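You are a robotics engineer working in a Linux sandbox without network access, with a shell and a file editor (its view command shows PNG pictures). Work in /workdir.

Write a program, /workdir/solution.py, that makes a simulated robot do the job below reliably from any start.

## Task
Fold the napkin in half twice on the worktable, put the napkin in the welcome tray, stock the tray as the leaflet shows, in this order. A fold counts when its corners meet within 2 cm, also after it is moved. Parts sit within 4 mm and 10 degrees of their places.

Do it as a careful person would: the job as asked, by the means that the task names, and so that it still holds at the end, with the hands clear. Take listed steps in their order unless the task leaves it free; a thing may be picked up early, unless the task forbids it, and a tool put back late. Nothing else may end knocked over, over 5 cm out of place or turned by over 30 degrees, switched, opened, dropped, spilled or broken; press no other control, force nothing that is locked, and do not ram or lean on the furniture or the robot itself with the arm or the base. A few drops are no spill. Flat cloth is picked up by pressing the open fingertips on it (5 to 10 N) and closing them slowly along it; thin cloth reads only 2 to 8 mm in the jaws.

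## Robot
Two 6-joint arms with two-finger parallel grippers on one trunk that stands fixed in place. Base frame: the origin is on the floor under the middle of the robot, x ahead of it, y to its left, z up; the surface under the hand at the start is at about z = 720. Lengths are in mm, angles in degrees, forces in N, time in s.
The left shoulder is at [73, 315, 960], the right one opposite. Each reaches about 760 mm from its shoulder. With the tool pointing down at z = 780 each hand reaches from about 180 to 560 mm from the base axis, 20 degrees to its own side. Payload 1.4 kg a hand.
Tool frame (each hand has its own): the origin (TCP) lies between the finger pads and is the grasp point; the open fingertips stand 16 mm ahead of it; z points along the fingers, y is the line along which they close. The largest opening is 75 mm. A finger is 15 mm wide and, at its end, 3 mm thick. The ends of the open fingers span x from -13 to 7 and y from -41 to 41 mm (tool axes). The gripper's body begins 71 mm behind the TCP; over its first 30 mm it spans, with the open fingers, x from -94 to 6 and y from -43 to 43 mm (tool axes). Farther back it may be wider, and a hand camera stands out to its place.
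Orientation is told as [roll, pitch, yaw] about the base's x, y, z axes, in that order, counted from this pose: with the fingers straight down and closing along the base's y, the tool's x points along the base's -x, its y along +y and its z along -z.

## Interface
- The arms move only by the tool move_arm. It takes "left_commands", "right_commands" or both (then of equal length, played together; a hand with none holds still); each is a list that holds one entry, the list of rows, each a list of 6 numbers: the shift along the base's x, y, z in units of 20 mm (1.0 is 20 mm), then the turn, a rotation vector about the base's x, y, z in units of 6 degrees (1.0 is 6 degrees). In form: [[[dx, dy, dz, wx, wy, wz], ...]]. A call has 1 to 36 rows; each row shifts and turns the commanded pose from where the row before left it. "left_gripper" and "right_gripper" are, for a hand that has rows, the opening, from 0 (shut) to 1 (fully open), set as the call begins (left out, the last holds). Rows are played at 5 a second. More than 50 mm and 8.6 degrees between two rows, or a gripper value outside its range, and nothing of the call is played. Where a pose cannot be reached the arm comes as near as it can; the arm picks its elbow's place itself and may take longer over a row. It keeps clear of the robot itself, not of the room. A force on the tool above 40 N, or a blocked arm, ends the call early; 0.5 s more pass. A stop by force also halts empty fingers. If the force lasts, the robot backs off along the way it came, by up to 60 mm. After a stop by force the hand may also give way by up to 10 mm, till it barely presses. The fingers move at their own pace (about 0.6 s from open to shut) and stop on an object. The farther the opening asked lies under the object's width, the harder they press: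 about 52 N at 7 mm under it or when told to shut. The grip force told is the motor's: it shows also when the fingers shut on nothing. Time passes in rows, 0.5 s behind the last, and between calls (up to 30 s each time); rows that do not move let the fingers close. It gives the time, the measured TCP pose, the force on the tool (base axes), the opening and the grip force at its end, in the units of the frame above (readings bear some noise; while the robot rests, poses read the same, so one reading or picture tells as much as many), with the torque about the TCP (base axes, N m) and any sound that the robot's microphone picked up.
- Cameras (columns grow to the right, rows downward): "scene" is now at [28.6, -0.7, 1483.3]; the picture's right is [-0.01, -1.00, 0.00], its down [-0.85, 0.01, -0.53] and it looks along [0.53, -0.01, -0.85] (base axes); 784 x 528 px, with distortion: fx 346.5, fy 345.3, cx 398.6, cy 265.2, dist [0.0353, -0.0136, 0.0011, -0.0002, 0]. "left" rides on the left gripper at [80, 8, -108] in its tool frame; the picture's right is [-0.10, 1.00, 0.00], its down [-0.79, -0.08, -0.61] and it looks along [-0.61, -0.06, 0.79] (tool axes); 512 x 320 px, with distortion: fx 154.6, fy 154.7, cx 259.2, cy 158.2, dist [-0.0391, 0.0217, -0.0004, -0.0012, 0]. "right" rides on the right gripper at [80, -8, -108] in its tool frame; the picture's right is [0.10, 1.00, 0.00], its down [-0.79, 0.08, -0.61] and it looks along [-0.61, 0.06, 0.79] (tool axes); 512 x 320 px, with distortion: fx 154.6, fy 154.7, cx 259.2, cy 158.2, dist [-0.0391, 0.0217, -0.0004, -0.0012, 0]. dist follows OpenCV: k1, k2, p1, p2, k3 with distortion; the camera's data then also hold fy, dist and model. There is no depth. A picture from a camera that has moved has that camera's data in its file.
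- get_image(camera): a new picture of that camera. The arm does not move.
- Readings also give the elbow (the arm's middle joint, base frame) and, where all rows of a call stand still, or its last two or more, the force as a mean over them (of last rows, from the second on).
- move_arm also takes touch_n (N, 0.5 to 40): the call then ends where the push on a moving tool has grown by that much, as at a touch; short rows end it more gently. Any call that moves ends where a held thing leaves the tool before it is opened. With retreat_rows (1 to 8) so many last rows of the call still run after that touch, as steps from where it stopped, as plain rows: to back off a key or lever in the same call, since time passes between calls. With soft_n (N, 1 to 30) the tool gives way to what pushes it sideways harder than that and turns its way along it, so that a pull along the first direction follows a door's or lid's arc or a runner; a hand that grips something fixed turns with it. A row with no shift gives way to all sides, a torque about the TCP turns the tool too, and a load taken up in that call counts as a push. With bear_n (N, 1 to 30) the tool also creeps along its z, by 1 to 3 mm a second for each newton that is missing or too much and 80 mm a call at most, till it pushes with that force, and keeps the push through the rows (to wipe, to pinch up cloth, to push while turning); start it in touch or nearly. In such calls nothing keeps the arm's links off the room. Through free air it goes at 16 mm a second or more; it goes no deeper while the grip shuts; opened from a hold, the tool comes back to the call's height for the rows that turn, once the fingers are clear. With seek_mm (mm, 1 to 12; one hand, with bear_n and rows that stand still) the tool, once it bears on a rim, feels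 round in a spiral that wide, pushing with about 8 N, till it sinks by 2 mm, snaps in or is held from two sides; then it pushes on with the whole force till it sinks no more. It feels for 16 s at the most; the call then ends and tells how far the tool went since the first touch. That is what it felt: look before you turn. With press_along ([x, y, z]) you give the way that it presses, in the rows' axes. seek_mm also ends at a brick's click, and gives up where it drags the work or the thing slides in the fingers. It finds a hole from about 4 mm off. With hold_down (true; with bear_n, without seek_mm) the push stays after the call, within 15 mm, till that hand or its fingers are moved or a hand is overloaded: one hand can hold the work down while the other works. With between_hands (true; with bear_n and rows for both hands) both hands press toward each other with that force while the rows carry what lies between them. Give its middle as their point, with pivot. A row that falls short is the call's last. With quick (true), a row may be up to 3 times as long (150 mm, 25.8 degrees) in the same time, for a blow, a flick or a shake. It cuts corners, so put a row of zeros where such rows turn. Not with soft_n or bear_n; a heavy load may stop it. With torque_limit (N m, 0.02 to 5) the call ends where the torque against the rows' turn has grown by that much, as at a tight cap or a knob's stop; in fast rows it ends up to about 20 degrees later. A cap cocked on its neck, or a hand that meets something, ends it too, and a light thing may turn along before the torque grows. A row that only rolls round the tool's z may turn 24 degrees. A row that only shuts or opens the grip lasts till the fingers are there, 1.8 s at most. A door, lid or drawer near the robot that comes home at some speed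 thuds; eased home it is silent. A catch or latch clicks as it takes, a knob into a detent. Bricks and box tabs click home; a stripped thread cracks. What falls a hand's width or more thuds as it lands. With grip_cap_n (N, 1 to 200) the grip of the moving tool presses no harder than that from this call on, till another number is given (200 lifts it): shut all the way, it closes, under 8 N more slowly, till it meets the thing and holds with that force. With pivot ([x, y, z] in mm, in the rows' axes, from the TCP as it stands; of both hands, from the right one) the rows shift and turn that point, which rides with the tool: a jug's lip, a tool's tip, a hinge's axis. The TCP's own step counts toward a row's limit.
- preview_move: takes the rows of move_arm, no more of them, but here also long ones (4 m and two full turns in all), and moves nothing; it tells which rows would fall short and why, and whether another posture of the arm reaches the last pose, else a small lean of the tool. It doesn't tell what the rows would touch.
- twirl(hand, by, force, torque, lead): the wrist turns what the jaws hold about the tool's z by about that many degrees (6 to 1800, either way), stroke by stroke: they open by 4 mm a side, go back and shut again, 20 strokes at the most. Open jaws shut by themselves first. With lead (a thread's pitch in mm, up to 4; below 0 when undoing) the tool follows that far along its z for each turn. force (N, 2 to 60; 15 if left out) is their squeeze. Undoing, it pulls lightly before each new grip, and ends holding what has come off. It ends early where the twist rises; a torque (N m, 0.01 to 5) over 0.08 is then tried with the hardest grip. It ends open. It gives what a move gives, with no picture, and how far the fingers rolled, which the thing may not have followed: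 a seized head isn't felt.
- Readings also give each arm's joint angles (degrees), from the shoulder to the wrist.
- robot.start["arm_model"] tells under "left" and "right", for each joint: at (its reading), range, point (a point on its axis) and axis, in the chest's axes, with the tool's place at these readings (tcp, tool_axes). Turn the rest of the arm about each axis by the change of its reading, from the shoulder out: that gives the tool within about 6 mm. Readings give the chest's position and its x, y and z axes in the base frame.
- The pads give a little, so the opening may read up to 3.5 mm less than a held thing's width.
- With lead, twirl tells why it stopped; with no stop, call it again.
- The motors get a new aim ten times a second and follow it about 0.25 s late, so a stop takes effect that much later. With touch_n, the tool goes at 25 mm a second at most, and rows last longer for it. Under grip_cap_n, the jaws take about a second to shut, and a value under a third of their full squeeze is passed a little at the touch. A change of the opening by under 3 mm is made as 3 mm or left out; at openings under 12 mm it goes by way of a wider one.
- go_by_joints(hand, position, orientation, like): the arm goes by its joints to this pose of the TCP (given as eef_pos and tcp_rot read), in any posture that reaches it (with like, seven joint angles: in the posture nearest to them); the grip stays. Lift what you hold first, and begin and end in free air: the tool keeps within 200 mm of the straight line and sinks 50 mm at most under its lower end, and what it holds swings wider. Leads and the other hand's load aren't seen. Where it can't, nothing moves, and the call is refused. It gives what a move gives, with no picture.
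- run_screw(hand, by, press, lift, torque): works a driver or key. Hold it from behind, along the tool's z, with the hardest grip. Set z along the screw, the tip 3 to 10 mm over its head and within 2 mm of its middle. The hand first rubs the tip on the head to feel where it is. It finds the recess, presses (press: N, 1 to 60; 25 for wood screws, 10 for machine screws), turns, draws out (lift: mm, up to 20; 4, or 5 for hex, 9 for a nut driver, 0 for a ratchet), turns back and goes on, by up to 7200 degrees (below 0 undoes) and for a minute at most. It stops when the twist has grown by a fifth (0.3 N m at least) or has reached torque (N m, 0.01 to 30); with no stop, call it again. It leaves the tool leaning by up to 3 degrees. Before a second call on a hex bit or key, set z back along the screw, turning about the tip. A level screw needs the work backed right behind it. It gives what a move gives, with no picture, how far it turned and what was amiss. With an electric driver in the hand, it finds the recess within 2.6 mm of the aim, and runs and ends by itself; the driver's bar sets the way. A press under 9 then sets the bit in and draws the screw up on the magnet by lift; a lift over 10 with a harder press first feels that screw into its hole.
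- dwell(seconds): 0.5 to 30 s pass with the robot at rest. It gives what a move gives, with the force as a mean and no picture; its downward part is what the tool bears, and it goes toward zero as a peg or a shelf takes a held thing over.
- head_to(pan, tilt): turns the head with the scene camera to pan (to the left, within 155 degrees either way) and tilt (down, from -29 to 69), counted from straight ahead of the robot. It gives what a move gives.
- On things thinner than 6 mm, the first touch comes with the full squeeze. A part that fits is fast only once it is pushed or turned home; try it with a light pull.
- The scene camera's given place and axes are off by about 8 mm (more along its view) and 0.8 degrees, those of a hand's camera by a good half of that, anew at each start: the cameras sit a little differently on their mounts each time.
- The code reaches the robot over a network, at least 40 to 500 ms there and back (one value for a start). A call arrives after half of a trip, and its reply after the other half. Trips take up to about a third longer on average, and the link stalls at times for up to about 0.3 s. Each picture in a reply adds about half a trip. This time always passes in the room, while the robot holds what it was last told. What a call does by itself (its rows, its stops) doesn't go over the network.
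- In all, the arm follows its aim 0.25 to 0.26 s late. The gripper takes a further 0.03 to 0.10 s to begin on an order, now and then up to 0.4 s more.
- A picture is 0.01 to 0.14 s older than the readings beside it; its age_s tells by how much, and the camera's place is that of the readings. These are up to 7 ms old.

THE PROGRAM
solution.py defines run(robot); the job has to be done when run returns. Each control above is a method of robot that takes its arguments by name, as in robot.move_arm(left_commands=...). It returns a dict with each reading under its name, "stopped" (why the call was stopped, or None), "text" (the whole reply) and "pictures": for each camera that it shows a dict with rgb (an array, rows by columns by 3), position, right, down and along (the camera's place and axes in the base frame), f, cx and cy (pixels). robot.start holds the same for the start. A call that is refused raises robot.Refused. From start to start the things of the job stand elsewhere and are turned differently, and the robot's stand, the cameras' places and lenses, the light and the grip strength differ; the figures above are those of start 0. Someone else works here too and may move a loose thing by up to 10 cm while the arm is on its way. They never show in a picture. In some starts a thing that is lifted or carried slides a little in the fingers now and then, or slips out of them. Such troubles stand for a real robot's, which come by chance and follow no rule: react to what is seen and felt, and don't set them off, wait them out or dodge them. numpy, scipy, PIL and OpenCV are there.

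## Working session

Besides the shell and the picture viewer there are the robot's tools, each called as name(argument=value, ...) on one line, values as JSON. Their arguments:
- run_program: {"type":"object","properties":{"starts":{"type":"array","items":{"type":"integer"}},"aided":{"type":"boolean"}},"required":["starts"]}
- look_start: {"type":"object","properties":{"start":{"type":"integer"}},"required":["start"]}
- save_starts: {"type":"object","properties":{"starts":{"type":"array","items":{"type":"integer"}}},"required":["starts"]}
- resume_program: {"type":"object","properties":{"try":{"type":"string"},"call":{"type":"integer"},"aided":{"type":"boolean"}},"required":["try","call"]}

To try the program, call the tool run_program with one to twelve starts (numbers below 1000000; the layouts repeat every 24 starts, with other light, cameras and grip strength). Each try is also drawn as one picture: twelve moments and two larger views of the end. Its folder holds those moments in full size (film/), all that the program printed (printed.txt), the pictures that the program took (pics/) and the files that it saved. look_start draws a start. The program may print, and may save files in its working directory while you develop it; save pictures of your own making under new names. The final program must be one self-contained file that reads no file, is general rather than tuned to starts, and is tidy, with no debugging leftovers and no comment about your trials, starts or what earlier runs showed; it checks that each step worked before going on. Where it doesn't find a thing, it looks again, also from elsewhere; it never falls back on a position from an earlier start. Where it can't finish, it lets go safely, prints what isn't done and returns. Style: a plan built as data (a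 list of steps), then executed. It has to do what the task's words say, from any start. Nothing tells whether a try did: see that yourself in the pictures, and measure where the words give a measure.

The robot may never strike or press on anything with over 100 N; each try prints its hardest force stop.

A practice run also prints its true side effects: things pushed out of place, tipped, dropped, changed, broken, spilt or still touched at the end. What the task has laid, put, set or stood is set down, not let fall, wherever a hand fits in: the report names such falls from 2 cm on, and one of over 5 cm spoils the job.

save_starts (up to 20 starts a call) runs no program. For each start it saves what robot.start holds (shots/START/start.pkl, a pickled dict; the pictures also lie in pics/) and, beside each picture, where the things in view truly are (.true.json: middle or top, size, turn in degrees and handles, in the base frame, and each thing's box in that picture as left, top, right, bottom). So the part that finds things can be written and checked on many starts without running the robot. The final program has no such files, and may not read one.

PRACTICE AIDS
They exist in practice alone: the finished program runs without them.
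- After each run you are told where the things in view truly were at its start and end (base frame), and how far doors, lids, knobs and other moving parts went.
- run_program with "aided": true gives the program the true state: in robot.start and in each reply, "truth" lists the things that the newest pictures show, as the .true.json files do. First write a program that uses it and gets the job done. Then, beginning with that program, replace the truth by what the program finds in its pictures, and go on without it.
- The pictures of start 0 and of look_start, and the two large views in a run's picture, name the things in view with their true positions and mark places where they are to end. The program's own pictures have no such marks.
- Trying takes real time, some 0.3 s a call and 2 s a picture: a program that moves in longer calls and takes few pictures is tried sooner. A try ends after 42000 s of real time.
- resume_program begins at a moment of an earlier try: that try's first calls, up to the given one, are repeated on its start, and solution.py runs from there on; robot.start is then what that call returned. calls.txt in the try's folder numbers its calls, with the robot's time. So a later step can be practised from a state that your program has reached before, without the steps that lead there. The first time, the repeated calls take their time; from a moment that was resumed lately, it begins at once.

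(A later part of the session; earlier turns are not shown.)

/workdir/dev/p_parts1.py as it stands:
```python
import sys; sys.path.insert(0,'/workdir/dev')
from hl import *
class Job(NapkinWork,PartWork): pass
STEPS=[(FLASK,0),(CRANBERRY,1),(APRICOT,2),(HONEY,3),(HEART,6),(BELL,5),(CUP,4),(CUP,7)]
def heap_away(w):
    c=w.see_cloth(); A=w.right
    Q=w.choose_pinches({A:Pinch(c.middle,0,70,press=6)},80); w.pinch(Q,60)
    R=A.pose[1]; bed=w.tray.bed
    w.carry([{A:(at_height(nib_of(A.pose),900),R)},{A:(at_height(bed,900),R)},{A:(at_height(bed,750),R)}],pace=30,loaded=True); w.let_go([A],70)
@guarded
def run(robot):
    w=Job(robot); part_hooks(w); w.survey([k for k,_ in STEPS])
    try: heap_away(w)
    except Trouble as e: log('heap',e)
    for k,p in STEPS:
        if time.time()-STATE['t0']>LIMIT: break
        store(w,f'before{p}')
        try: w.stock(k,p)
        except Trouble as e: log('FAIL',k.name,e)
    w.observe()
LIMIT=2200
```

```bash
cd /workdir/dev; ls; wc -l src/*; cp -r src src_old13; cat /workdir/solution.py
```

```text
__pycache__
a.png
aa.pkl
b.png
base.py
bot0.py
build.py
cl.py
cloths.pkl
edge.py
fits.pkl
fits2.pkl
foldx.py
fric.py
fric2.py
heads.pkl
hl.py
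hs.py
kin0.py
lab.py
m0.png
m1.png
m2.png
m3.png
mn.py
mock.py
mont.py
mp.py
o.txt
p_aa.py
p_cal.py
p_d1.py
p_d2.py
p_d3.py
p_f2.py
p_f3.py
p_fold.py
p_gt.py
p_k.py
p_lab.py
p_lab2.py
p_lab3.py
p_lab4.py
p_lab5.py
p_lab6.py
p_lab7.py
p_lab9.py
p_p1.py
p_parts1.py
p_pt.py
p_pt2.py
p_r1.py
p_ridge.py
p_rv.py
p_rv2.py
p_sq.py
p_sw.py
p_tn.py
pl.py
pv.py
reach.py
rect.py
reg.py
reg19.pkl
reg2.pkl
reg44.pkl
reg8.pkl
res.sh
sm.sh
sm2.py
sol.py
sol_058.py
sol_060.py
src
src_old1
src_old10
src_old11
src_old12
src_old2
src_old3
src_old4
src_old5
src_old6
src_old7
src_old8
src_old9
sub.py
t1.py
t10.py
t100.py
t101.py
t102.py
t103.py
t104.py
t105.py
t106.py
t107.py
t108.py
t109.py
t11.py
t110.py
t111.py
t112.py
t113.py
t114.py
t115.py
t116.py
t117.py
t118.py
t119.py
t12.py
t120.py
t121.py
t122.py
t123.py
t13.py
t14.py
t15.py
t16.py
t17.py
t18.py
t19.py
t2.py
t20.py
t21.py
t22.py
t23.py
t24.py
t25.py
t26.py
t27.py
t28.py
t29.py
t3.py
t30.py
t31.py
t32.py
t33.py
t34.py
t35.py
t36.py
t37.py
t38.py
t39.py
t4.py
t40.py
t41.py
t42.py
t43.py
t44.py
t45.py
t46.py
t47.py
t48.py
t49.py
t5.py
t50.py
t51.py
t52.py
t53.py
t54.py
t55.py
t56.py
t57.py
t58.py
t59.py
t6.py
t60.py
t61.py
t62.py
t63.py
t64.py
t65.py
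t66.py
t67.py
t68.py
t69.py
t7.py
t70.py
t71.py
t72.py
t73.py
t74.py
t75.py
t8.py
t80.py
t81.py
t82.py
t83.py
t84.py
t85.py
t86.py
t87.py
t88.py
t89.py
t9.py
t90.py
t91.py
t92.py
t93.py
t94.py
t95.py
t96.py
t97.py
t98.py
t99.py
tips.py
truth.txt
variants.txt
vw.py
   231 src/a_geometry.py
   163 src/b_table.py
   370 src/c_arms.py
    48 src/d_room.py
   292 src/e_models.py
   297 src/f_things.py
   173 src/g_cloth.py
   209 src/k_hands.py
   502 src/l_parts.py
   607 src/m_napkin.py
    81 src/z_job.py
  2973 total
import sys; sys.path.insert(0,'/workdir/dev')
from p_parts1 import run
```

```bash
cd /workdir/dev; cat src/l_parts.py | head -c 29000
```

```text
# ---------------------------------------------------------------- handling the parts

# Points of the pads that may meet a part, the best first.
PADS = np.array([[-1.0, 0, 0], [1, 0, 8], [4, 0, 11]])
LEANS = [*range(-65, 66, 5), *range(-150, -79, 10), *range(80, 151, 10)]
ANY_SPIN = range(0, 360, 10)
POCKET_DEPTH = RACK_Z - BED_Z


@dataclass(eq=False)
class Hold:
    """How a part sits in the fingers: the pose of its foot in the tool's frame, and the point of the pads that meets it."""
    kind: Kind
    foot: tuple
    pad: np.ndarray
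    width: float
    cost: float

    def tool_at(self, pose, spin=0):
        R = pose[1] @ turn(math.radians(spin) * Z) @ self.foot[1].T
        return pose[0] - R @ self.foot[0], R

    def part_at(self, pose):
        return Part(self.kind, (pose[0] + pose[1] @ self.foot[0], pose[1] @ self.foot[1]))

    def tilt_cost(self, pose):
        return min((np.degrees(np.arccos(clamp(-self.tool_at(pose, spin)[1][2, 2]))) / 40) ** 2 for spin in range(0, 360, 90))

    def spheres(self, pose):
        """Spheres round the part for a pose of the tool."""
        radius, (p, R) = max(self.kind.widest, self.width / 2, 16), self.part_at(pose).pose
        heights = np.linspace(radius / 2, self.kind.height - radius / 2, int(self.kind.height / radius) + 1)
        return p + heights[:, None] * R[:, 2], np.full(len(heights), 1.12 * radius)

    def closed_at(self, meant, pose):
        """The hold that comes of shutting the fingers at `pose` instead of the pose that was meant."""
        S = turn(turn_of(pose[1].T @ meant[1]) * Y)
        return replace(self, foot=(S @ self.foot[0] + (meant[0] - pose[0]) @ pose[1] * [1, 0, 1], S @ self.foot[1]))

    def is_like(self, other):
        return self.kind is other.kind and self.width == other.width and angle_between(self.foot[1], other.foot[1]) < 25

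    def seen(self, pose, view, hidden_by):
        """The hold as a picture shows it, for the part may have slid between the pads."""
        middle, part, fits = pose[0] + pose[1] @ self.pad, self.part_at(pose), []
        lever = (middle - part.pose[0]) @ part.pose[1]
        spread = np.array([2.5, 1.5, 2.5, 1.5, 3, 1.5] if self.width < 12 else [2.5, 1.5, 2.5, 3, 3, 3])
        for slid, swung in [(slid, 0) for slid in (0, -7, 7, -14, 14)] + [(0, swung) for swung in (-14, 14, -28, 28, -42, 42)]:
            R = turn(math.radians(swung) * pose[1][:, 1]) @ part.pose[1]
            edges = self.kind.edges((view.p - middle) @ R + lever) - [lever, 0 * Z]
            (p, R), fit = fit_edges(view, edges, (middle + slid * R[:, 2], R), spread, pose[1], (5, 4, 3, 2, 1.5, 1.5), hidden_by)
            fits.append((fit - abs(slid) / 70 - 0.12 * (swung != 0), (pose[1].T @ (p - R @ lever - pose[0]), pose[1].T @ R)))
            if fits[0][0] > 0.62:
                break
        fit, foot = max(fits, key=lambda f: f[0])
        HOOK('inhand', self, foot, fit, view, pose, hidden_by)
        return replace(self, foot=foot) if fit > 0.35 else self


@functools.cache
def holds(kind):
    return [Hold(kind, (pad - height * R[2], R.T), pad, width, 0.5 * min(i, 1) + 0.5 * k)
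            for (i, (height, width, yaw)), (k, pad) in itertools.product(enumerate(kind.grips), enumerate(PADS))
            for R in ([tool(0, 0, -90), tool(0, 0, 90)] if yaw is None else [tool(yaw, lean) for lean in LEANS])]


def above(pose, by):
    """A tool's pose drawn back upward, along the pads."""
    return shifted(pose, by * unit(Z - pose[1][2, 1] * pose[1][:, 1]))


def spins_of(kind):
    """The turns about its axis that leave a part as it is."""
    return (0, 180) if kind.slab else ANY_SPIN


def sits_in(part, seat):
    """Whether a sighting shows a part upright in its pocket and, if it is not round, along the rack."""
    off, R = part.pose[0] - seat[0], seat[1].T @ part.pose[1]
    return part.fit > 0.42 and norm(flat(off)) < 6 and off[2] < 6 and R[2, 2] > 0.985 and not (part.kind.slab and abs(wrap(bearing(R[:, 0]), 180)) > 7.5)


@dataclass
class Reach:
    """A hand at a part, with the opening that it has room for."""
    pose: tuple
    opening: float
    cost: float


@dataclass
class Goal:
    """A pose for a part, the turns about its axis that will do as well, and its pocket if it is in one."""
    pose: tuple
    spins: range
    cost: float = 0.0
    pocket: int = None


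@dataclass
class Move:
    arm: Arm
    hold: Hold
    pick: Reach
    goal: Goal
    cost: float


class PartWork(Worker):
    """Taking parts, standing them up, handing them over by way of the table and setting them into their pockets."""

    failed_holds = ()
    move = None

    def reach(self, arm, hold, pose, spins, solids, spares=(24, 14, 8), margin=6.0):
        """The best way for a hand to come down with a hold at a part's pose, or None. `margin` is kept from joint ends and things."""
        choices, best = [], None
        for spin in spins:
            p, R = hold.tool_at(pose, spin)
            if abs(R[2, 1]) < 0.52 and R[2, 2] < -0.4 and arm.chain.solve((p, R), -6) is not None:
                q = arm.joints((p, R), margin)
                if q is not None:
                    tilt = np.degrees(np.arccos(clamp(-R[2, 2])))
                    sight = np.linspace(p + 25 * Z + R @ arm.camera.p, pose[0] + 45 * Z, 7), np.zeros(7)
                    blind = max(26 - clearance(sight, solids), 0) / 14
                    choices.append(((tilt / 40) ** 2 + (R[2, 1] / 0.25) ** 2 + (q[5] / 1.7) ** 4 + (q[4] / 2 - 0.785) ** 2 + blind ** 2, q, (p, R)))
        for cost, q, at in sorted(choices, key=lambda choice: choice[0]):
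            if best and cost > best.cost:
                break
            for k, spare in enumerate(spares) if arm.joints(above(at, 50), margin / 2) is not None else ():
                room = self.room_above(arm, q, at, hold.width + spare, solids)
                total = cost + 0.5 * k + (max(16 - room, 0) / 7) ** 2
                if room > margin - 1 and (not best or total < best.cost):
                    best = Reach(at, hold.width + spare, total)
                if room > 16:
                    break
        return best

    @staticmethod
    def room_above(arm, q, pose, opening, solids):
        """How much room a hand has on its way down to a pose. The fingers need less than the rest."""
        (middles, radii), n = arm.shape(q, opening), 2 * len(FINGER)
        over_table = middles[:, 2] - radii - TABLE_Z
        room = min(over_table[n:].min() - 3, 4 + 3 * over_table[:n].min())
        radii = np.r_[radii[:n] - 3, radii[n:]]
        way = np.vstack([middles + above(pose, by)[0] - pose[0] for by in (0, 20, 50)])
        return room if room < 0 else min(room, clearance((way, np.tile(radii, 3)), solids))

    def reach_goal(self, arm, hold, goal, solids, margin=6.0):
        return self.reach(arm, hold, goal.pose, goal.spins, solids, (16, 8), margin)

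    def hold_cost(self, hold):
        return hold.cost + 1.5 * sum(map(hold.is_like, self.failed_holds))

    def plan(self, arms, part, goals, useful=lambda pose: True):
        """A cheap move that takes a part to one of the goals, where its pose is `useful`; None if there is none."""
        solids, moves = self.solids(part), []
        for arm in arms if goals else ():
            wanted = len(moves) + 3
            for hold in sorted(holds(part.kind), key=lambda hold: self.hold_cost(hold) + hold.tilt_cost(part.pose) + hold.tilt_cost(goals[0].pose)):
                pick = hold.tilt_cost(goals[0].pose) < 3 and self.reach(arm, hold, part.pose, spins_of(part.kind), solids)
                for goal in goals if pick else ():
                    put = self.reach_goal(arm, hold, goal, solids)
                    if put and useful(hold.part_at(put.pose).pose):
                        loose_turn = 2.0 * (goal.pocket is not None and part.kind is BELL and hold.width > 12)
                        fixed = replace(goal, pose=hold.part_at(put.pose).pose, spins=spins_of(part.kind) if goal.spins is ANY_SPIN else goal.spins)
                        moves.append(Move(arm, hold, pick, fixed, self.hold_cost(hold) + pick.cost + put.cost + goal.cost + loose_turn))
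                        break
                if len(moves) >= wanted:
                    break
        return min(moves, key=lambda move: move.cost, default=None)

    def spots(self, wish, part=None, count=10, apart=45):
        """Free spots of the table with their costs, roomy ones near a wished point first."""
        points = self.table.points[25:190:8, 40:-40:8].reshape(-1, 3) + 15 * Z
        room = np.min([solid.distance(points - 10 * Z) for solid in self.things(part) + [self.tray.hull]], axis=0)
        if self.cloth:
            outline = self.cloth.outline[:, :2].astype(np.float32)
            room = np.minimum(room, [-cv2.pointPolygonTest(outline, tuple(p[:2]), True) for p in points])
        costs = np.linalg.norm(points[:, :2] - wish[:2], axis=1) / 150 + (np.maximum(90 - room, 0) / 35) ** 2 + 1e3 * (room < 38)
        found = []
        for i in np.argsort(costs):
            if len(found) < count and costs[i] < 1e3 and all(norm(flat(points[i] - other)) > apart for _, other in found):
                found.append((costs[i], at_height(points[i], TABLE_Z)))
        return found

    @property
    def middle(self):
        """The place on the table that both hands reach best."""
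        return np.array([self.table.low[0] + 105, 0, TABLE_Z])

    def standing_goals(self, wish, part=None, **options):
        return [Goal((spot, np.eye(3)), ANY_SPIN, cost) for cost, spot in self.spots(wish, part, **options)]

    def lying_goals(self, kind, wish, part=None):
        return [Goal((p[0], R), spins_of(kind), cost) for cost, spot in self.spots(wish, part, 3, 70) for yaw in range(0, 360, 30)
                for p, R in [resting(kind, True, self.floor)(spot[None], yaw)]]

    def next_move(self, part, pocket):
        """The move that brings a part nearest to its pocket."""
        kind, solids = part.kind, self.solids(part)
        seat = Goal(Tray.seat(self.tray.rack, pocket), spins_of(kind), pocket=pocket)
        fitting = (hold for hold in sorted(holds(kind), key=lambda hold: hold.cost + 2 * hold.tilt_cost(seat.pose))
                   if self.reach_goal(self.right, hold, seat, solids))
        onward = list(itertools.islice(fitting, 12))
        if not onward:
            raise Trouble(f'the pocket for the {kind.name} is out of reach')

        def goes_on(pose):
            return any(self.reach(self.right, hold, pose, spins_of(kind), solids) for hold in onward)

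        def stands_up(pose):
            return self.plan(self.arms, replace(part, pose=pose), standing[:3])

        def moves():
            direct = None if part.lying else self.plan([self.right], part, [seat])
            if direct and (direct.pick.cost < 1.2 or norm(flat(part.middle - self.middle)) < 110):
                yield direct
            yield self.plan(self.arms, part, standing, goes_on) or direct
            yield self.plan(self.arms, part, self.standing_goals(self.middle + 150 * Y, part, count=16, apart=80) * part.lying)
            yield self.plan(self.arms, part, self.lying_goals(kind, self.middle + [40, 60, 0], part) * part.lying, stands_up)

        standing, found = self.standing_goals(self.middle, part), []
        for move in filter(None, moves()):
            found.append((self.hold_cost(move.hold) + move.pick.cost + 3 * len(found), move))
            if min(cost for cost, _ in found) < 3 * len(found) + 2:
                break
        return min(found, key=lambda choice: choice[0], default=(0, None))[1]

    def way_aside(self, part, wish):
        """A move that takes a part to a free spot near a point."""
        return (self.plan(self.arms, part, self.standing_goals(wish, part))
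                or self.plan(self.arms, part, self.lying_goals(part.kind, wish, part) * part.lying))

    @staticmethod
    def tipped(kind, seat):
        """Poses of a part that leans on the rim of a pocket."""
        return [(seat[0] + kind.profile[1][1] * math.sin(math.radians(tilt)) * Z - 0.2 * tilt * way, turn(math.radians(tilt) * np.cross(Z, way)) @ seat[1])
                for tilt in (15, 35, 55) for way in map(heading, range(0, 360, 30))]

    def sighting(self, view, hand, part, guesses=(), itself=None):
        """A part near where it is expected in a hand's picture."""
        others = np.any([hand & False] + [other.pixels(view) for other in self.parts if other is not itself
                                          and norm(other.middle - part.middle) < 120], axis=0)
        votes = Votes(view, self.table, 45, hand | others & ~part.pixels(view), grow(silhouette(view, self.board.solids()), 2))
        return close_sighting(votes, part, guesses, self.floor, hand)

    def sight(self, arm, part):
        """Looks at a loose part from above and corrects what is known of it."""
        view, seats = self.look(arm), [Tray.seat(self.tray.rack, pocket) for pocket in range(len(POCKETS)) if pocket not in self.seated]
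        guesses = [pose for seat in seats if norm(flat(seat[0] - part.middle)) < 30 for pose in [seat] + self.tipped(part.kind, seat)]
        seen = self.sighting(view, arm.own_pixels(), part, guesses, part)
        HOOK('sight', part, seen, view)
        if seen.score * seen.fit < 200 and (seen.fit < 0.45 or seen.score < 60):
            raise Trouble(f'the {part.kind.name} is not where it was seen')
        part.pose = seen.pose
        if seen.pose[1][2, 2] > 0.993:
            part.pose = seen.middle - seen.kind.height / 2 * Z, turn(np.radians(bearing(seen.pose[1][:, 0])) * Z)

    def pick(self, part, planner):
        """Takes a part for the present move, or for a new one from the planner if it lies differently. Returns the arm and the goal."""
        for _ in range(4):
            move, arm, hovered = self.move, self.move.arm, self.move.pick.pose
            self.travel({arm: self.raised(arm, above(hovered, 50), 15), **self.parking(self.other(arm))}, dict.fromkeys(self.arms, FULL_OPENING))
            self.sight(arm, part)
            near = [spin for spin in spins_of(part.kind) if angle_between(move.hold.tool_at(part.pose, spin)[1], hovered[1]) < 25]
            pick = self.reach(arm, move.hold, part.pose, near, self.solids(part), margin=4)
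            if pick and norm(pick.pose[0] - hovered[0]) < 30:
                break
            self.move = first([planner()], f'no hand can take the {part.kind.name}')
        else:
            raise Trouble(f'the {part.kind.name} is seen differently each time')
        self.body.move({arm: [above(pick.pose, 45)]}, pace=14, grips={arm: pick.opening})
        self.body.move({arm: [above(pick.pose, 1)]}, pace=10)
        self.body.settle({arm: pick.pose}, within=1.5, rounds=2, upright=1.0, degrees=2.5)
        HOOK('atpick', arm, pick, move)
        if norm(arm.pose[0] - pick.pose[0]) > 9:
            raise Trouble(f'the hand does not get to the {part.kind.name}')
        hold = move.hold.closed_at(pick.pose, arm.pose)
        self.body.grip({arm: 0}, rows=8, grip_cap_n=part.kind.squeeze)
        arm.hold = hold
        self.check_hold(arm)
        self.loose.remove(part)
        return arm, move.goal

    @staticmethod
    def check_hold(arm):
        hold = arm.hold
        if not (max(hold.width - 5.5, 1.5) < arm.opening < hold.width + 4 and arm.squeeze > 2):
            arm.hold = None
            raise Trouble(f'the {hold.kind.name} is not in the fingers')

    def low_way(self, arm, goal):
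        """A joint track that takes a held part to a pose, no higher than it must go to clear the things."""
        hold, solids = arm.hold, self.solids()

        def spheres(q):
            return tuple(map(np.concatenate, zip(arm.shape(q, hold.width), hold.spheres(arm.to_true(arm.chain.pose(q))))))

        def at_level(q, level, least=-1e3):
            for _ in range(2):
                middles, radii = spheres(q)
                p, R = arm.to_true(arm.chain.pose(q))
                try:
                    q = arm.joints(self.leaned(arm, nib_of((p, R)) + max(level - (middles[:, 2] - radii).min(), least) * Z, R, 3.0), 1)
                except Trouble:
                    break
            return q

        end = first([arm.joints(goal, 1)], f'the {arm.name} hand cannot reach {goal[0].round()}')
        for level in TABLE_Z + np.array([8, 25, 42, 60, 80, 110, 150, 200]):
            a, b = at_level(arm.q, level, 0), at_level(end, level, 0)
            over = [a] + [at_level(q, level) for q in np.linspace(a, b, int(np.abs(b - a).max() / 0.12) + 3)[1:-1]] + [b]
            if all(clearance(spheres(q), solids) > 7 for q in over):
                break
        HOOK('level', level - TABLE_Z)
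        rise, fall = (self.joints_between(arm, *ends) for ends in ((arm.q, a), (b, end)))
        return arm.along_joints(*rise, *over, *fall, end)

    @staticmethod
    def joints_between(arm, a, b):
        between = (arm.chain.solve(blend(arm.chain.pose(a), arm.chain.pose(b), t), 1) for t in (0.25, 0.5, 0.75))
        return [q for q in between if q is not None]

    def see_hold(self, arm, view):
        nearer = [part.pixels(view) for part in self.parts if norm(part.middle - view.p) < norm(arm.pose[0] - view.p)]
        arm.hold = arm.hold.seen(arm.pose, view, np.any(nearer + [arm.own_pixels()], axis=0))

    def bring_over(self, arm, goal, height):
        """Carries the held part to above a goal, and looks how it sits in the fingers there. Returns the picture and the part's pose to be."""
        for _ in range(3):
            put = first([self.reach_goal(arm, arm.hold, goal, self.solids(), 1.0)], f'the {arm.hold.kind.name} cannot be set down as it is held')
            pose = arm.hold.part_at(put.pose).pose
            self.body.follow({arm: self.low_way(arm, shifted(put.pose, height * Z))}, pace=24, rest=2)
            self.check_hold(arm)
            view = self.look(arm)
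            self.see_hold(arm, view)
            again = self.reach(arm, arm.hold, pose, [0], self.solids(), (16, 8), 1.0)
            if again and angle_between(again.pose[1], put.pose[1]) < 10:
                return view, pose, again.opening
        raise Trouble(f'the {arm.hold.kind.name} keeps turning in the fingers')

    def release(self, arm, opening):
        arm.hold = None
        self.body.grip({arm: opening}, rows=4)
        self.body.move({arm: [self.raised(arm, arm.pose, 25), self.raised(arm, arm.pose, 65)]}, pace=12)

    def set_down(self, arm, goal):
        _, pose, opening = self.bring_over(arm, goal, 22)
        self.body.move({arm: [shifted(arm.hold.tool_at(pose), 4 * Z)]}, pace=6)
        self.body.bear_down(arm, 2.0, 6)
        HOOK('set', arm, pose)
        part = arm.hold.part_at(arm.pose)
        self.loose.append(replace(part, pose=(at_height(part.pose[0], pose[0][2]), pose[1])))
        self.release(arm, opening)

    def rack_in(self, arm, view, rack, part, shifts=(0,)):
        """The rack's pose near a guess in a hand's picture, in which a part hides some of it."""
        behind = [arm.own_pixels(), part.pixels(view)] + [Part(kind, Tray.seat(rack, k)).pixels(view) for k, kind in self.seated.items()]
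        rack, fit = self.tray.rack_seen(view, rack, grow(np.any(behind, axis=0), 1), shifts)
        HOOK('rack', rack, fit, view, behind)
        if fit < 0.4 - 0.08 * len(self.failed_holds):
            raise Trouble('the tray is not where it was seen')
        return rack

    def aim(self, arm, goal, rack):
        """Brings the held part high over its pocket. Returns the rack's pose, the tool's pose that seats the part, and the opening to let go with."""
        spin = bearing(goal.pose[1][:, 0]) - self.tray.yaw
        for _ in range(3):
            seat = Tray.seat(rack, goal.pocket)
            view, pose, opening = self.bring_over(arm, replace(goal, pose=(seat[0], seat[1] @ turn(np.radians(spin) * Z))), POCKET_DEPTH + 20)
            part, turned = arm.hold.part_at(arm.pose), bearing((seat[1].T @ pose[1])[:, 0])
            rack = self.rack_in(arm, view, rack, part, (0, -10, 10))
            at = arm.hold.tool_at(Tray.seat(rack, goal.pocket), turned)
            HOOK('off', part.middle - Tray.seat(rack, goal.pocket)[0], arm)
            if norm(flat(at[0] - arm.pose[0])) < 9:
                break
        return rack, at, opening

    def lower(self, arm, at):
        """Lets the held part down into a pocket. Tells whether the hand got deep enough."""
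        over = shifted(at, (POCKET_DEPTH + 4) * Z)
        for _ in range(2):
            self.body.move({arm: [over]}, pace=6)
            self.body.settle({arm: over}, within=0.6, rounds=4, upright=0.3, degrees=2.0)
            HOOK('over', arm, at)
            self.body.move({arm: [shifted(at, (POCKET_DEPTH - 4) * Z)]}, pace=4, loaded=True)
            miss = norm(flat(arm.pose[0] - at[0]))
            HOOK('rim', arm, at)
            self.body.bear_down(arm, 2.0, 4)
            HOOK('down', arm, at)
            self.check_hold(arm)
            if arm.pose[0][2] < at[0][2] + 6:
                return True
            if miss < 1.0:
                break
        return False

    def in_pocket(self, arm, kind, rack, pocket):
        """The part at a pocket as a hand's picture shows it, and whether it sits there as it should."""
        view, hand = self.glance(arm), arm.own_pixels()
        part = Part(kind, Tray.seat(rack, pocket))
        seat = Tray.seat(self.rack_in(arm, view, rack, part), pocket)
        seen = self.sighting(view, hand, Part(kind, seat), self.tipped(kind, seat))
        HOOK('inpocket', seen, seat, view, pocket)
        return seen, sits_in(seen, seat)

    def insert(self, arm, goal):
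        """Sets the held part into its pocket, guided by pictures that show both."""
        kind, pocket, rack = arm.hold.kind, goal.pocket, self.tray.rack
        for nudge in (0, 0, 2, -2, 0, 3.5, -3.5):
            rack, at, opening = self.aim(arm, goal, rack)
            at = shifted(at, (kind.seems_farther + nudge) * unit(flat(-at[1] @ arm.camera.p)))
            if self.lower(arm, at) and self.stays_upright(arm):
                break
            self.body.move({arm: [shifted(at, (POCKET_DEPTH + 12) * Z)]}, pace=6)
        else:
            raise Trouble(f'the {kind.name} does not go into its pocket')
        self.release(arm, opening)
        seen, sits = self.in_pocket(arm, kind, rack, pocket)
        if not sits:
            self.loose.append(seen)
            raise Trouble(f'the {kind.name} does not sit in its pocket')
        self.count_seated(kind, pocket)

    def stays_upright(self, arm):
        """Whether the held part has kept its place in the fingers, as it does unless it is pushed on the pocket's rim."""
        before = arm.hold
        self.see_hold(arm, self.glance(arm))
        HOOK('kept', before, arm.hold)
        return angle_between(before.foot[1], arm.hold.foot[1]) < 9 and norm(before.foot[0] - arm.hold.foot[0]) < 6.5

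    def count_seated(self, kind, pocket):
        HOOK('seated', kind, pocket)
        self.wanted.remove(kind)
        self.seated[pocket] = kind

    def rid_of(self, arm):
        """Empties a hand after a mishap."""
        try:
            if arm.hold:
                self.check_hold(arm)
                self.body.move({arm: [self.raised(arm, arm.pose, 15)]}, pace=8)
                goals = self.standing_goals(self.middle) + self.lying_goals(arm.hold.kind, self.middle)
                self.set_down(arm, first((goal for goal in goals if self.reach_goal(arm, arm.hold, goal, self.solids())), 'no place'))
        except Trouble:
            if arm.hold:
                lowest = (arm.hold.spheres(arm.pose)[0][:, 2].min() - arm.hold.kind.widest / 2 - TABLE_Z)
                self.body.play({arm: arm.along_line(shifted(arm.pose, -lowest * Z))}, pace=6, touch_n=8)
        if nib_of(arm.pose)[2] < TRAVEL_Z - 40:
            self.release(arm, min(arm.opening + 16, FULL_OPENING))

    def make(self, part, planner):
        """Makes the move that a planner gives for a part. Tells whether there was one."""
        self.move = planner()
        if not self.move:
            return False
        try:
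            arm, goal = self.pick(part, planner)
            (self.set_down if goal.pocket is None else self.insert)(arm, goal)
            self.failed_holds = ()
        except Trouble:
            self.failed_holds += (self.move.hold,)
            for arm in self.arms:
                self.rid_of(arm)
            raise
        return True

    def make_room(self, place, but=None):
        """Takes the part that is nearest to a place, of those that can be taken, out of the way."""
        wishes = [np.array([self.table.low[0] + x, y, TABLE_Z]) for x, y in ((130, 440), (110, 0), (110, 250))]
        wish = next(wish for wish in wishes if norm(wish - place) > 220)
        for part in sorted(self.loose, key=lambda part: norm(part.middle - place) + 3 * max(130 - norm(part.middle - wish), 0))[:4]:
            if part is not but and self.make(part, functools.partial(self.way_aside, part, wish)):
                return
        raise Trouble('nothing can be taken out of the way')

    def stock(self, kind, pocket):
        """Brings a part of a kind into its pocket."""
        complaint = Trouble(f'the {kind.name} does not get into its pocket')
        for _ in range(14):
            try:
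                self.observe()
                part = min((part for part in self.loose if part.kind is kind), default=None,
                           key=lambda part: norm(part.middle - self.middle) - 1e3 * (self.tray.hull.distance(part.pose[0]) < 0))
                first([part], f'the {kind.name} is not seen')
                if not self.make(part, functools.partial(self.next_move, part, pocket)):
                    self.make_room(part.middle, part)
            except Trouble as trouble:
                complaint = trouble
                HOOK('trouble', trouble)
            if pocket in self.seated:
                return
        raise complaint

    def check_stock(self):
        """Takes a last look at the tray, with the hands away from it."""
        self.observe()
        view = self.overview()
        for pocket, kind in self.seated.items():
            part = Part(kind, Tray.seat(self.tray.rack, pocket))
            HOOK('final', part.fitted(view, np.array([2, 2, 0.1, 0.1, 0.1, 3]), reaches=(1.5, 1.5)).scored(Votes(view, self.table, 22)), pocket)
```

```bash
cd /workdir/dev; cat src/k_hands.py; cat src/z_job.py; cat p_lab9.py; cat t119.py; cat t123.py
```

```text
# ---------------------------------------------------------------- moving about

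# The point of the shut fingers that touches the table.
NIB = np.array([5.0, 0.0, 13.0])
TRAVEL_Z = 880.0
ARM_GAP = 24.0
HEAD_POSES = [(0, 58), (0, 53), (-8, 60), (8, 60)]


def nib_of(pose):
    return pose[0] + pose[1] @ NIB


def by_nib(point, R):
    return point - R @ NIB, R


class Worker:
    """The robot at its table: pictures, and ways through the room."""

    def __init__(self, robot):
        self.body = Body(robot)
        self.left, self.right = self.arms = self.body.arms
        self.head = self.table = self.tray = self.board = self.leaflet = self.cloth = None
        self.wanted, self.loose, self.seated = [], [], {}

    @property
    def parts(self):
        return self.loose + [Part(kind, Tray.seat(self.tray.rack, pocket)) for pocket, kind in self.seated.items()]

    def things(self, but=None):
        return [solid for thing in [self.tray, self.board, self.leaflet] + self.parts if thing is not but for solid in thing.solids()]

    def solids(self, but=None):
        return furniture(self.table) + self.things(but) if self.tray else []

    def floor(self, points):
        return np.maximum(self.board.floor(points), self.tray.floor(points))

    def covered(self, eye):
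        """The cells of the map that the large things hide from a point."""
        return grow(hidden(eye, self.table, [self.tray.hull] + self.board.solids() + self.leaflet.solids()), 3)

    def other(self, arm):
        return self.right if arm is self.left else self.left

    def room(self, arm, q, opening):
        """How far an arm is from the things around it, and all of it but the fingers from the table."""
        middles, radii = arm.shape(q, opening)
        return min(clearance((middles, radii), self.solids()), (middles[:, 2] - radii)[2 * len(FINGER):].min() - TABLE_Z)

    def leaned(self, arm, point, R, margin=7.0, least=-30, room=-1e3, opening=30.0):
        """The pose with the nib at a point, leaned outward from `R` as little as reach and room allow."""
        axis = np.cross(unit(flat(point) - arm.chain.base), Z)
        for lean in sorted(range(least, 90, 5), key=abs):
            pose = by_nib(point, turn(np.radians(lean) * axis) @ R)
            q = arm.joints(pose, margin=margin)
            if q is not None and (room < 0 or self.room(arm, q, opening) > room):
                return pose
        raise Trouble(f'the {arm.name} hand cannot reach {point.round()}')

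    @staticmethod
    def gap(poses, opening):
        """How far hands at these poses are from each other."""
        shapes = [arm.shape(arm.joints(pose, margin=1), opening) for arm, pose in poses.items()]
        return gap_between(*shapes) if len(shapes) > 1 else np.inf

    def raised(self, arm, pose, by):
        for margin, room in ((5.0, 10.0), (3.0, -1e3)):
            with contextlib.suppress(Trouble):
                return self.leaned(arm, nib_of(pose) + by * Z, pose[1], margin, room=room)
        q = arm.joints(pose, -5)
        return arm.to_true(arm.chain.pose(arm.chain.nearest(arm.to_read(shifted(pose, by * Z)), arm.q if q is None else q)))

    def tracks_apart(self, tracks):
        """Whether the arms keep clear of each other when they follow these tracks together."""
        shapes = []
        for arm in self.arms:
            track = tracks.get(arm, np.array([arm.q, arm.q]))
            marks = arm.effort(track, 40)
            shapes.append([arm.shape(q, arm.opening) for q in resampled(track, marks, np.linspace(0, marks[-1], 16))])
        gaps = [gap_between(*two) for two in zip(*shapes)]
        return min(gaps) > min(ARM_GAP + 12, gaps[0], gaps[-1]) - 4

    def way_over(self, arm, goal, aside):
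        """A joint track to a pose, over everything that stands on the table, that comes in from `aside` mm to the arm's side."""
        ends = [arm.pose, goal] + [self.leaned(arm, nib_of(goal) + aside * arm.side * Y, goal[1], 3.0)] * (aside > 0)
        for extra in (0, 40, 80, 130, 180):
            start, end, *beside = [self.raised(arm, pose, max(TRAVEL_Z + extra - nib_of(pose)[2], 0)) for pose in ends]
            over = arm.along_joints(*[arm.joints(pose, margin=1) for pose in (start, *beside, end)])
            if min(clearance(arm.shape(q, FULL_OPENING), self.solids()) for q in over[min(2, len(over) - 1)::2]) > 12:
                break
        down = [arm.joints(blend(end, goal, t), margin=1) for t in (0.5, 1)]
        return arm.along_joints(*over[1:], *[q for q in down if q is not None])

    def part_hands(self):
        """Moves the hands apart, one at a time, where they block each other."""
        for arm, attempt in itertools.product(self.arms, range(3)):
            other, moves = self.other(arm), []
            for way in map(unit, itertools.product((-1, 0, 1), (0, arm.side), (0, 1))):
                pose = shifted(arm.pose, 35 * way)
                q = arm.joints(pose)
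                if q is not None and way.any() and clearance(arm.shape(q, arm.opening), self.solids()) > 3:
                    moves.append((gap_between(arm.shape(q, arm.opening), other.shape(other.q, other.opening)), q))
            for _, q in sorted(moves, key=lambda move: -move[0])[:5]:
                if not self.body.play({arm: arm.along_joints(q)}, pace=15):
                    break

    def travel(self, goals, grips=None):
        try:
            self.go_over(goals, grips)
        except Trouble:
            self.part_hands()
            self.go_over(goals, grips)

    def go_over(self, goals, grips):
        """Takes hands to poses by their joints."""
        low = [arm for arm in goals if nib_of(arm.pose)[2] < TRAVEL_Z - 15]
        if low:
            self.body.move({arm: [self.raised(arm, arm.pose, TRAVEL_Z - nib_of(arm.pose)[2])] for arm in low}, rest=0)
        for aside in (0, 80, 160):
            tracks = {arm: self.way_over(arm, goal, aside) for arm, goal in goals.items()}
            if self.tracks_apart(tracks):
                return self.body.follow(tracks, pace=40, grips=grips)
            for a, b in itertools.permutations(goals, 2):
                if self.tracks_apart({a: tracks[a]}) and self.tracks_apart({a: tracks[a][[-1, -1]], b: tracks[b]}):
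                    for arm in (a, b):
                        self.body.follow({arm: tracks[arm]}, pace=40, grips=grips)
                    return None
        self.body.move({arm: [self.leaned(arm, nib_of(arm.pose) + 120 * arm.side * Y, arm.pose[1], 3.0)] for arm in goals})
        self.body.follow({arm: self.way_over(arm, goal, 160) for arm, goal in goals.items()}, pace=40, grips=grips)

    @staticmethod
    def parking(*arms):
        """The goals that take hands out of the head's view of the table."""
        goals = {arm: (np.array([150, arm.side * 555, 1000.0]), tool(arm.side * 70, 10)) for arm in arms}
        return {arm: goal for arm, goal in goals.items() if norm(goal[0] - arm.pose[0]) > 40}

    def park(self):
        if self.parking(*self.arms):
            self.travel(self.parking(*self.arms))

    def overview(self):
        return self.body.picture('scene').placed(self.head.p, self.head.R)

    def look(self, arm):
        return self.body.look(arm, self.table, self.covered(arm.view_from(arm.pose, arm.camera).p))

    def glance(self, arm):
        """A hand's picture as seen from where the hand is believed to be."""
        return arm.view_from(arm.pose, self.body.picture(arm.name))

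    def survey(self, kinds):
        """Maps the table, finds the things on it, and lets the arms learn where they truly are."""
        self.wanted = list(kinds)
        self.park()
        for (pan, tilt), slack in itertools.product(HEAD_POSES, (80, 50, 120)):
            try:
                self.body.call('head_to', pan=pan, tilt=tilt)
                self.head, middle = level_on_table(self.body.picture('scene'), slack)
                self.table = TableMap(middle)
                self.table.add(self.head, self.table.known)
                self.find_large_things(self.head)
                break
            except Trouble as trouble:
                complaint = trouble
        else:
            raise complaint
        self.table.known &= ~self.covered(self.head.p)
        self.observe()
        middle = self.cloth.middle if self.cloth else np.r_[self.table.low[0] + 200, 0, 0]
        for back, aside, heights, yaw in ((90, 135, [900], 25), (40, 135, [890], -10), (100, 125, [800, 840, 890], -20)):
            goals = {}
            for arm, z in itertools.product(self.arms, heights):
                if arm not in goals or self.room(arm, arm.joints(goals[arm]), FULL_OPENING) < 25:
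                    goals[arm] = self.leaned(arm, at_height(middle + [-back, arm.side * aside, 0], z), tool(-arm.side * yaw))
            self.travel(goals)
            for arm in self.arms:
                self.look(arm)

    def find_large_things(self, view):
        behind = np.any([np.zeros(view.rgb.shape[:2], bool)] + [part.pixels(view) for part in self.parts], axis=0)
        leaflet = Leaflet.find(Votes(view, self.table), self.table, self.leaflet, behind)
        votes = Votes(view, self.table, ignored=silhouette(view, leaflet.solids()))
        self.leaflet, self.board, self.tray = leaflet, Board.find(votes, self.table, self.board, behind), Tray.find(votes, self.table, self.tray, behind)

    def observe(self):
        """Parks the hands and brings what is known of the things up to date with a head picture."""
        self.park()
        view = self.overview()
        self.find_large_things(view)
        self.table.add(view, self.covered(view.p))
        self.cloth = self.cloth_in(view)
        ignored = grow(silhouette(view, self.leaflet.solids()), 1)
        for part in self.parts[len(self.loose):]:
            ignored |= grow(part.pixels(view), 1)
        if self.cloth:
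            ignored |= grow(cv2.fillPoly(np.zeros(ignored.shape, np.uint8), [np.round(view.project(self.cloth.outline)).astype(np.int32)], 1), 2)
        felt, known = grow(silhouette(view, self.board.solids()), 1), self.loose
        for mask in (ignored | silhouette(view, [self.tray.hull]), ignored):
            self.loose = find_parts(Votes(view, self.table, 22, mask, felt), self.table, self.floor, self.wanted, known)
            if self.cloth and self.tray.hull.distance(self.cloth.middle) > 0 or all(part.score > SURE / 2 for part in self.loose):
                break
        self.cloth = self.cloth_in(view)

    def cloth_in(self, view):
        ignored = grow(hidden(view.p, self.table, self.things(self.tray)), 1)
        cloth = find_cloth(view, self.table, ignored, TABLE_Z + 3)
        return find_cloth(view, self.table, ignored, BED_Z + 3) if cloth and self.tray.hull.distance(cloth.middle + Z) < 0 else cloth
# ---------------------------------------------------------------- the job


@dataclass
class Step:
    """A step of the job. `shape` tells whether the napkin looks as it should after it; if not, the napkin is begun anew."""
    text: str
    work: callable
    arguments: tuple = ()
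    shape: callable = None


class Job(NapkinWork):
    """Carries out a plan."""

    def napkin_step(self, step, before):
        """Tells whether a step on the napkin worked. It is tried again while the napkin keeps the shape from the step before."""
        for _ in range(3):
            grips = self.grips
            try:
                step.work(self)
            except Trouble as trouble:
                HOOK('trouble', trouble)
                self.grips = grips
                self.handlings += 1
                self.see_cloth()
                if before.shape and before.shape(self):
                    continue
                return False
            self.see_cloth()
            HOOK('did', step, step.shape(self))
            return step.shape(self)
        return False

    def carry_out(self, plan):
        """Does the steps in their order. `done` counts those that hold."""
        self.done = 0
        while self.done < len(plan):
            step = plan[self.done]
            if step.shape is None:
                step.work(self, *step.arguments)
            elif not self.napkin_step(step, plan[self.done - 1]):
                self.done = next(k for k, other in enumerate(plan) if other.shape)
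                if self.handlings >= MOST_HANDLINGS:
                    raise Trouble('the corners of the napkin do not come together')
                continue
            self.done += 1

    def withdraw(self):
        """Lets go of what the hands hold and takes them away."""
        for action in (*(functools.partial(self.rid_of, arm) for arm in self.arms), self.park):
                action()


# The pocket of each part, in the order of the leaflet.
STOCK = [(FLASK, 0), (CRANBERRY, 1), (APRICOT, 2), (HONEY, 3), (HEART, 6), (BELL, 5), (CUP, 4), (CUP, 7)]
PLAN = [Step('find the things on the table', Job.survey, ([kind for kind, _ in STOCK],)),
        Step('spread the napkin', Job.spread, shape=Job.lies_open),
        Step('fold the napkin in half', Job.fold_once, shape=Job.is_strip),
        Step('turn the napkin', Job.swivel, shape=Job.is_strip),
        Step('fold the napkin in half again', Job.fold_again, shape=Job.is_packet),
        Step('flatten the corners of the napkin', Job.pat, shape=Job.is_packet),
        Step('put the napkin in the tray', Job.put_in_tray, shape=Job.lies_in_tray),
        *(Step(f'set the {kind.name} in pocket {pocket + 1}', Job.stock, (kind, pocket)) for kind, pocket in STOCK),
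        Step('check the tray', Job.check_stock)]


def run(robot):
    job = Job(robot)
    try:
        job.carry_out(PLAN)
    except Exception as trouble:
        HOOK('trouble', trouble)
        job.withdraw()
        print(f'Stopped: {trouble}. Not done:', '; '.join(step.text for step in PLAN[job.done:]))
    else:
        print('The napkin is folded twice and lies in the stocked tray.')


HOOK=lambda *a: None
import sys; sys.path.insert(0,'/workdir/dev')
from hl import *
LIMIT=2700
def late(): return time.time()-STATE['t0']>LIMIT
class Late(BaseException): pass
def heap_away(w):
    c=w.see_cloth(); A=w.right
    Q=w.choose_pinches({A:Pinch(c.middle,0,70,press=6)},80); w.pinch(Q,60)
    R=A.pose[1]; bed=w.tray.bed-25*w.tray.axes[:,1]
    w.carry([{A:(at_height(nib_of(A.pose),900),R)},{A:(at_height(bed,900),R)},{A:(at_height(bed,750),R)}],pace=30,loaded=True); w.let_go([A],70)
def parts(w):
    w.survey([k for k,_ in STOCK])
    try: heap_away(w)
    except Trouble as e: log('heap',e)
    for k,p in STOCK:
        store(w,f'before{p}')
        try: w.stock(k,p)
        except Trouble as e: log('FAIL',k.name,e)
    w.check_stock()
def napkin(w):
    plan=PLAN[:7]
    while True:
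        w.carry_out(plan); log('NAPKIN DONE',nap_state()); w.handlings=0; plan=PLAN[1:7]
        if time.time()-STATE['t0']>LIMIT-500: return
class Lab(Job):
    def observe(s):
        if late(): raise Late
        super().observe()
    def is_packet(s): return (np.abs(s.measures()[0]-143)<19).all()
for st in PLAN:
    if st.shape is Job.is_packet: st.shape=Lab.is_packet
def go(robot,mode):
    w=Lab(robot); part_hooks(w,nap_hooks(w))
    try: mode(w)
    except Late: log('LATE')
@guarded
def run(robot): go(robot,parts if startno()//24%2 else napkin)
import sys; sys.path.insert(0,'/workdir/dev')
from hl import *
import glob, vw
ims=[]
for r in sorted(glob.glob('/workdir/runs/083_*')):
    P=pickle.load(open(r+'/pics.pkl','rb')); out=[]
    for p in P:
        if p.get('what')!='seated': continue
        v,kind,pocket=p['view'],p['kind'],p['pocket']; STATE['truth']=p['truth']
        part=Part(kind,Tray.seat(p['rack'],pocket))
        others=[Part(k,Tray.seat(p['rack'],j)) for j,k in p['seated'].items()]
        hid=np.any([p['hand'],part.pixels(v)]+[o.pixels(v) for o in others],axis=0)
        rack,fit=Tray(np.zeros(3),0).rack_seen(v,p['rack'],grow(hid,1))
        part=Part(kind,Tray.seat(rack,pocket))
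        hid=np.any([p['hand']]+[o.pixels(v) for o in others if norm(o.middle-v.p)<norm(part.middle-v.p)],axis=0)
        s=part.fitted(v,np.array([1.5,1.5,2,2,2,6]),reaches=(4,3,2,1.5,1.5),hidden_by=hid)
        t=toff(kind,pocket,part.middle); tilt=np.degrees(np.arccos(clamp(s.pose[1][2,2]))); yaw=wrap(bearing(s.pose[1][:,0])-bearing(rack[1][:,0]),180)
        d=s.middle-part.middle
        bad=float(t.split('tilt')[1].split()[0])>5
        out.append(f'{kind.name[:3]} {fit:.2f}/{s.fit:.2f} z{d[2]:.0f} t{tilt:.0f}'+(f' y{yaw:.0f}/{t.split("yaw")[1]}' if kind.slab else '')+(' BAD'+t if bad else ''))
        if bad:
            u,w=v.project(part.middle).astype(int); ims.append(cv2.resize(np.pad(v.rgb,((60,60),(60,60),(0,0)))[w:w+120,u:u+120],None,fx=2,fy=2))
    print(r[-3:],' | '.join(out))
vw.sheet(ims,6)
import sys; sys.path.insert(0,'/workdir/dev')
from hl import *
import glob
from multiprocessing import Pool
hs.log=lambda *a:None
def one(r):
    if not glob.glob(r+'/before0.pkl'): return ''
    P=pickle.load(open(r+'/pics.pkl','rb')); out=[]; w=restored(Job,None,r+'/before0.pkl'); w.loose=[]
    for p in P:
        if p.get('tray'): w.tray=p['tray']
        if p.get('what')!='seated': continue
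        v,kind,pocket=p['view'],p['kind'],p['pocket']; STATE['truth']=p['truth']; w.seated=p['seated']
        w.glance=lambda a:v; w.right.own_pixels=lambda:p['hand']; t0=time.time()
        try: s,ok=w.in_pocket(w.right,kind,p['rack'],pocket)
        except Trouble as e: out.append(str(e)); continue
        t=toff(kind,pocket,s.middle); R=p['rack'][1].T@s.pose[1]; tilt=np.degrees(np.arccos(clamp(R[2,2]))); bad=float(t.split('tilt')[1].split()[0])>5
        out.append(f'{kind.name[:3]} {int(ok)} {s.fit:.2f}'+(f' y{wrap(bearing(R[:,0]),180):.0f}/{t.split("yaw")[1]}' if kind.slab else '')+(f' t{tilt:.0f} {s.pose[0]-Tray.seat(p["rack"],pocket)[0]} s{s.score:.0f} '+'BAD'*bad+t if bad or not ok else ''))
    return r[-3:]+' '+' | '.join(out)+f' {time.time()-t0:.1f}s'
with Pool(2) as Q:
    for x in Q.imap(one,sorted(glob.glob('/workdir/runs/083_*'))): print(x)
import vw
for p in vw.load('073_start624'):
    if p.get('what')=='pressed' and p['tag']=='right': print(stripe_phase(p['view'],np.zeros((320,512),bool),np.array([448.4,38.7,713.6]),X))
h=[p for p in vw.load('083_start840') if p.get('what')=='inhand'][3]; t0=time.time(); print(h['hold'].seen(h['tool'],h['view'],h['hand']).foot[0],time.time()-t0)
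```

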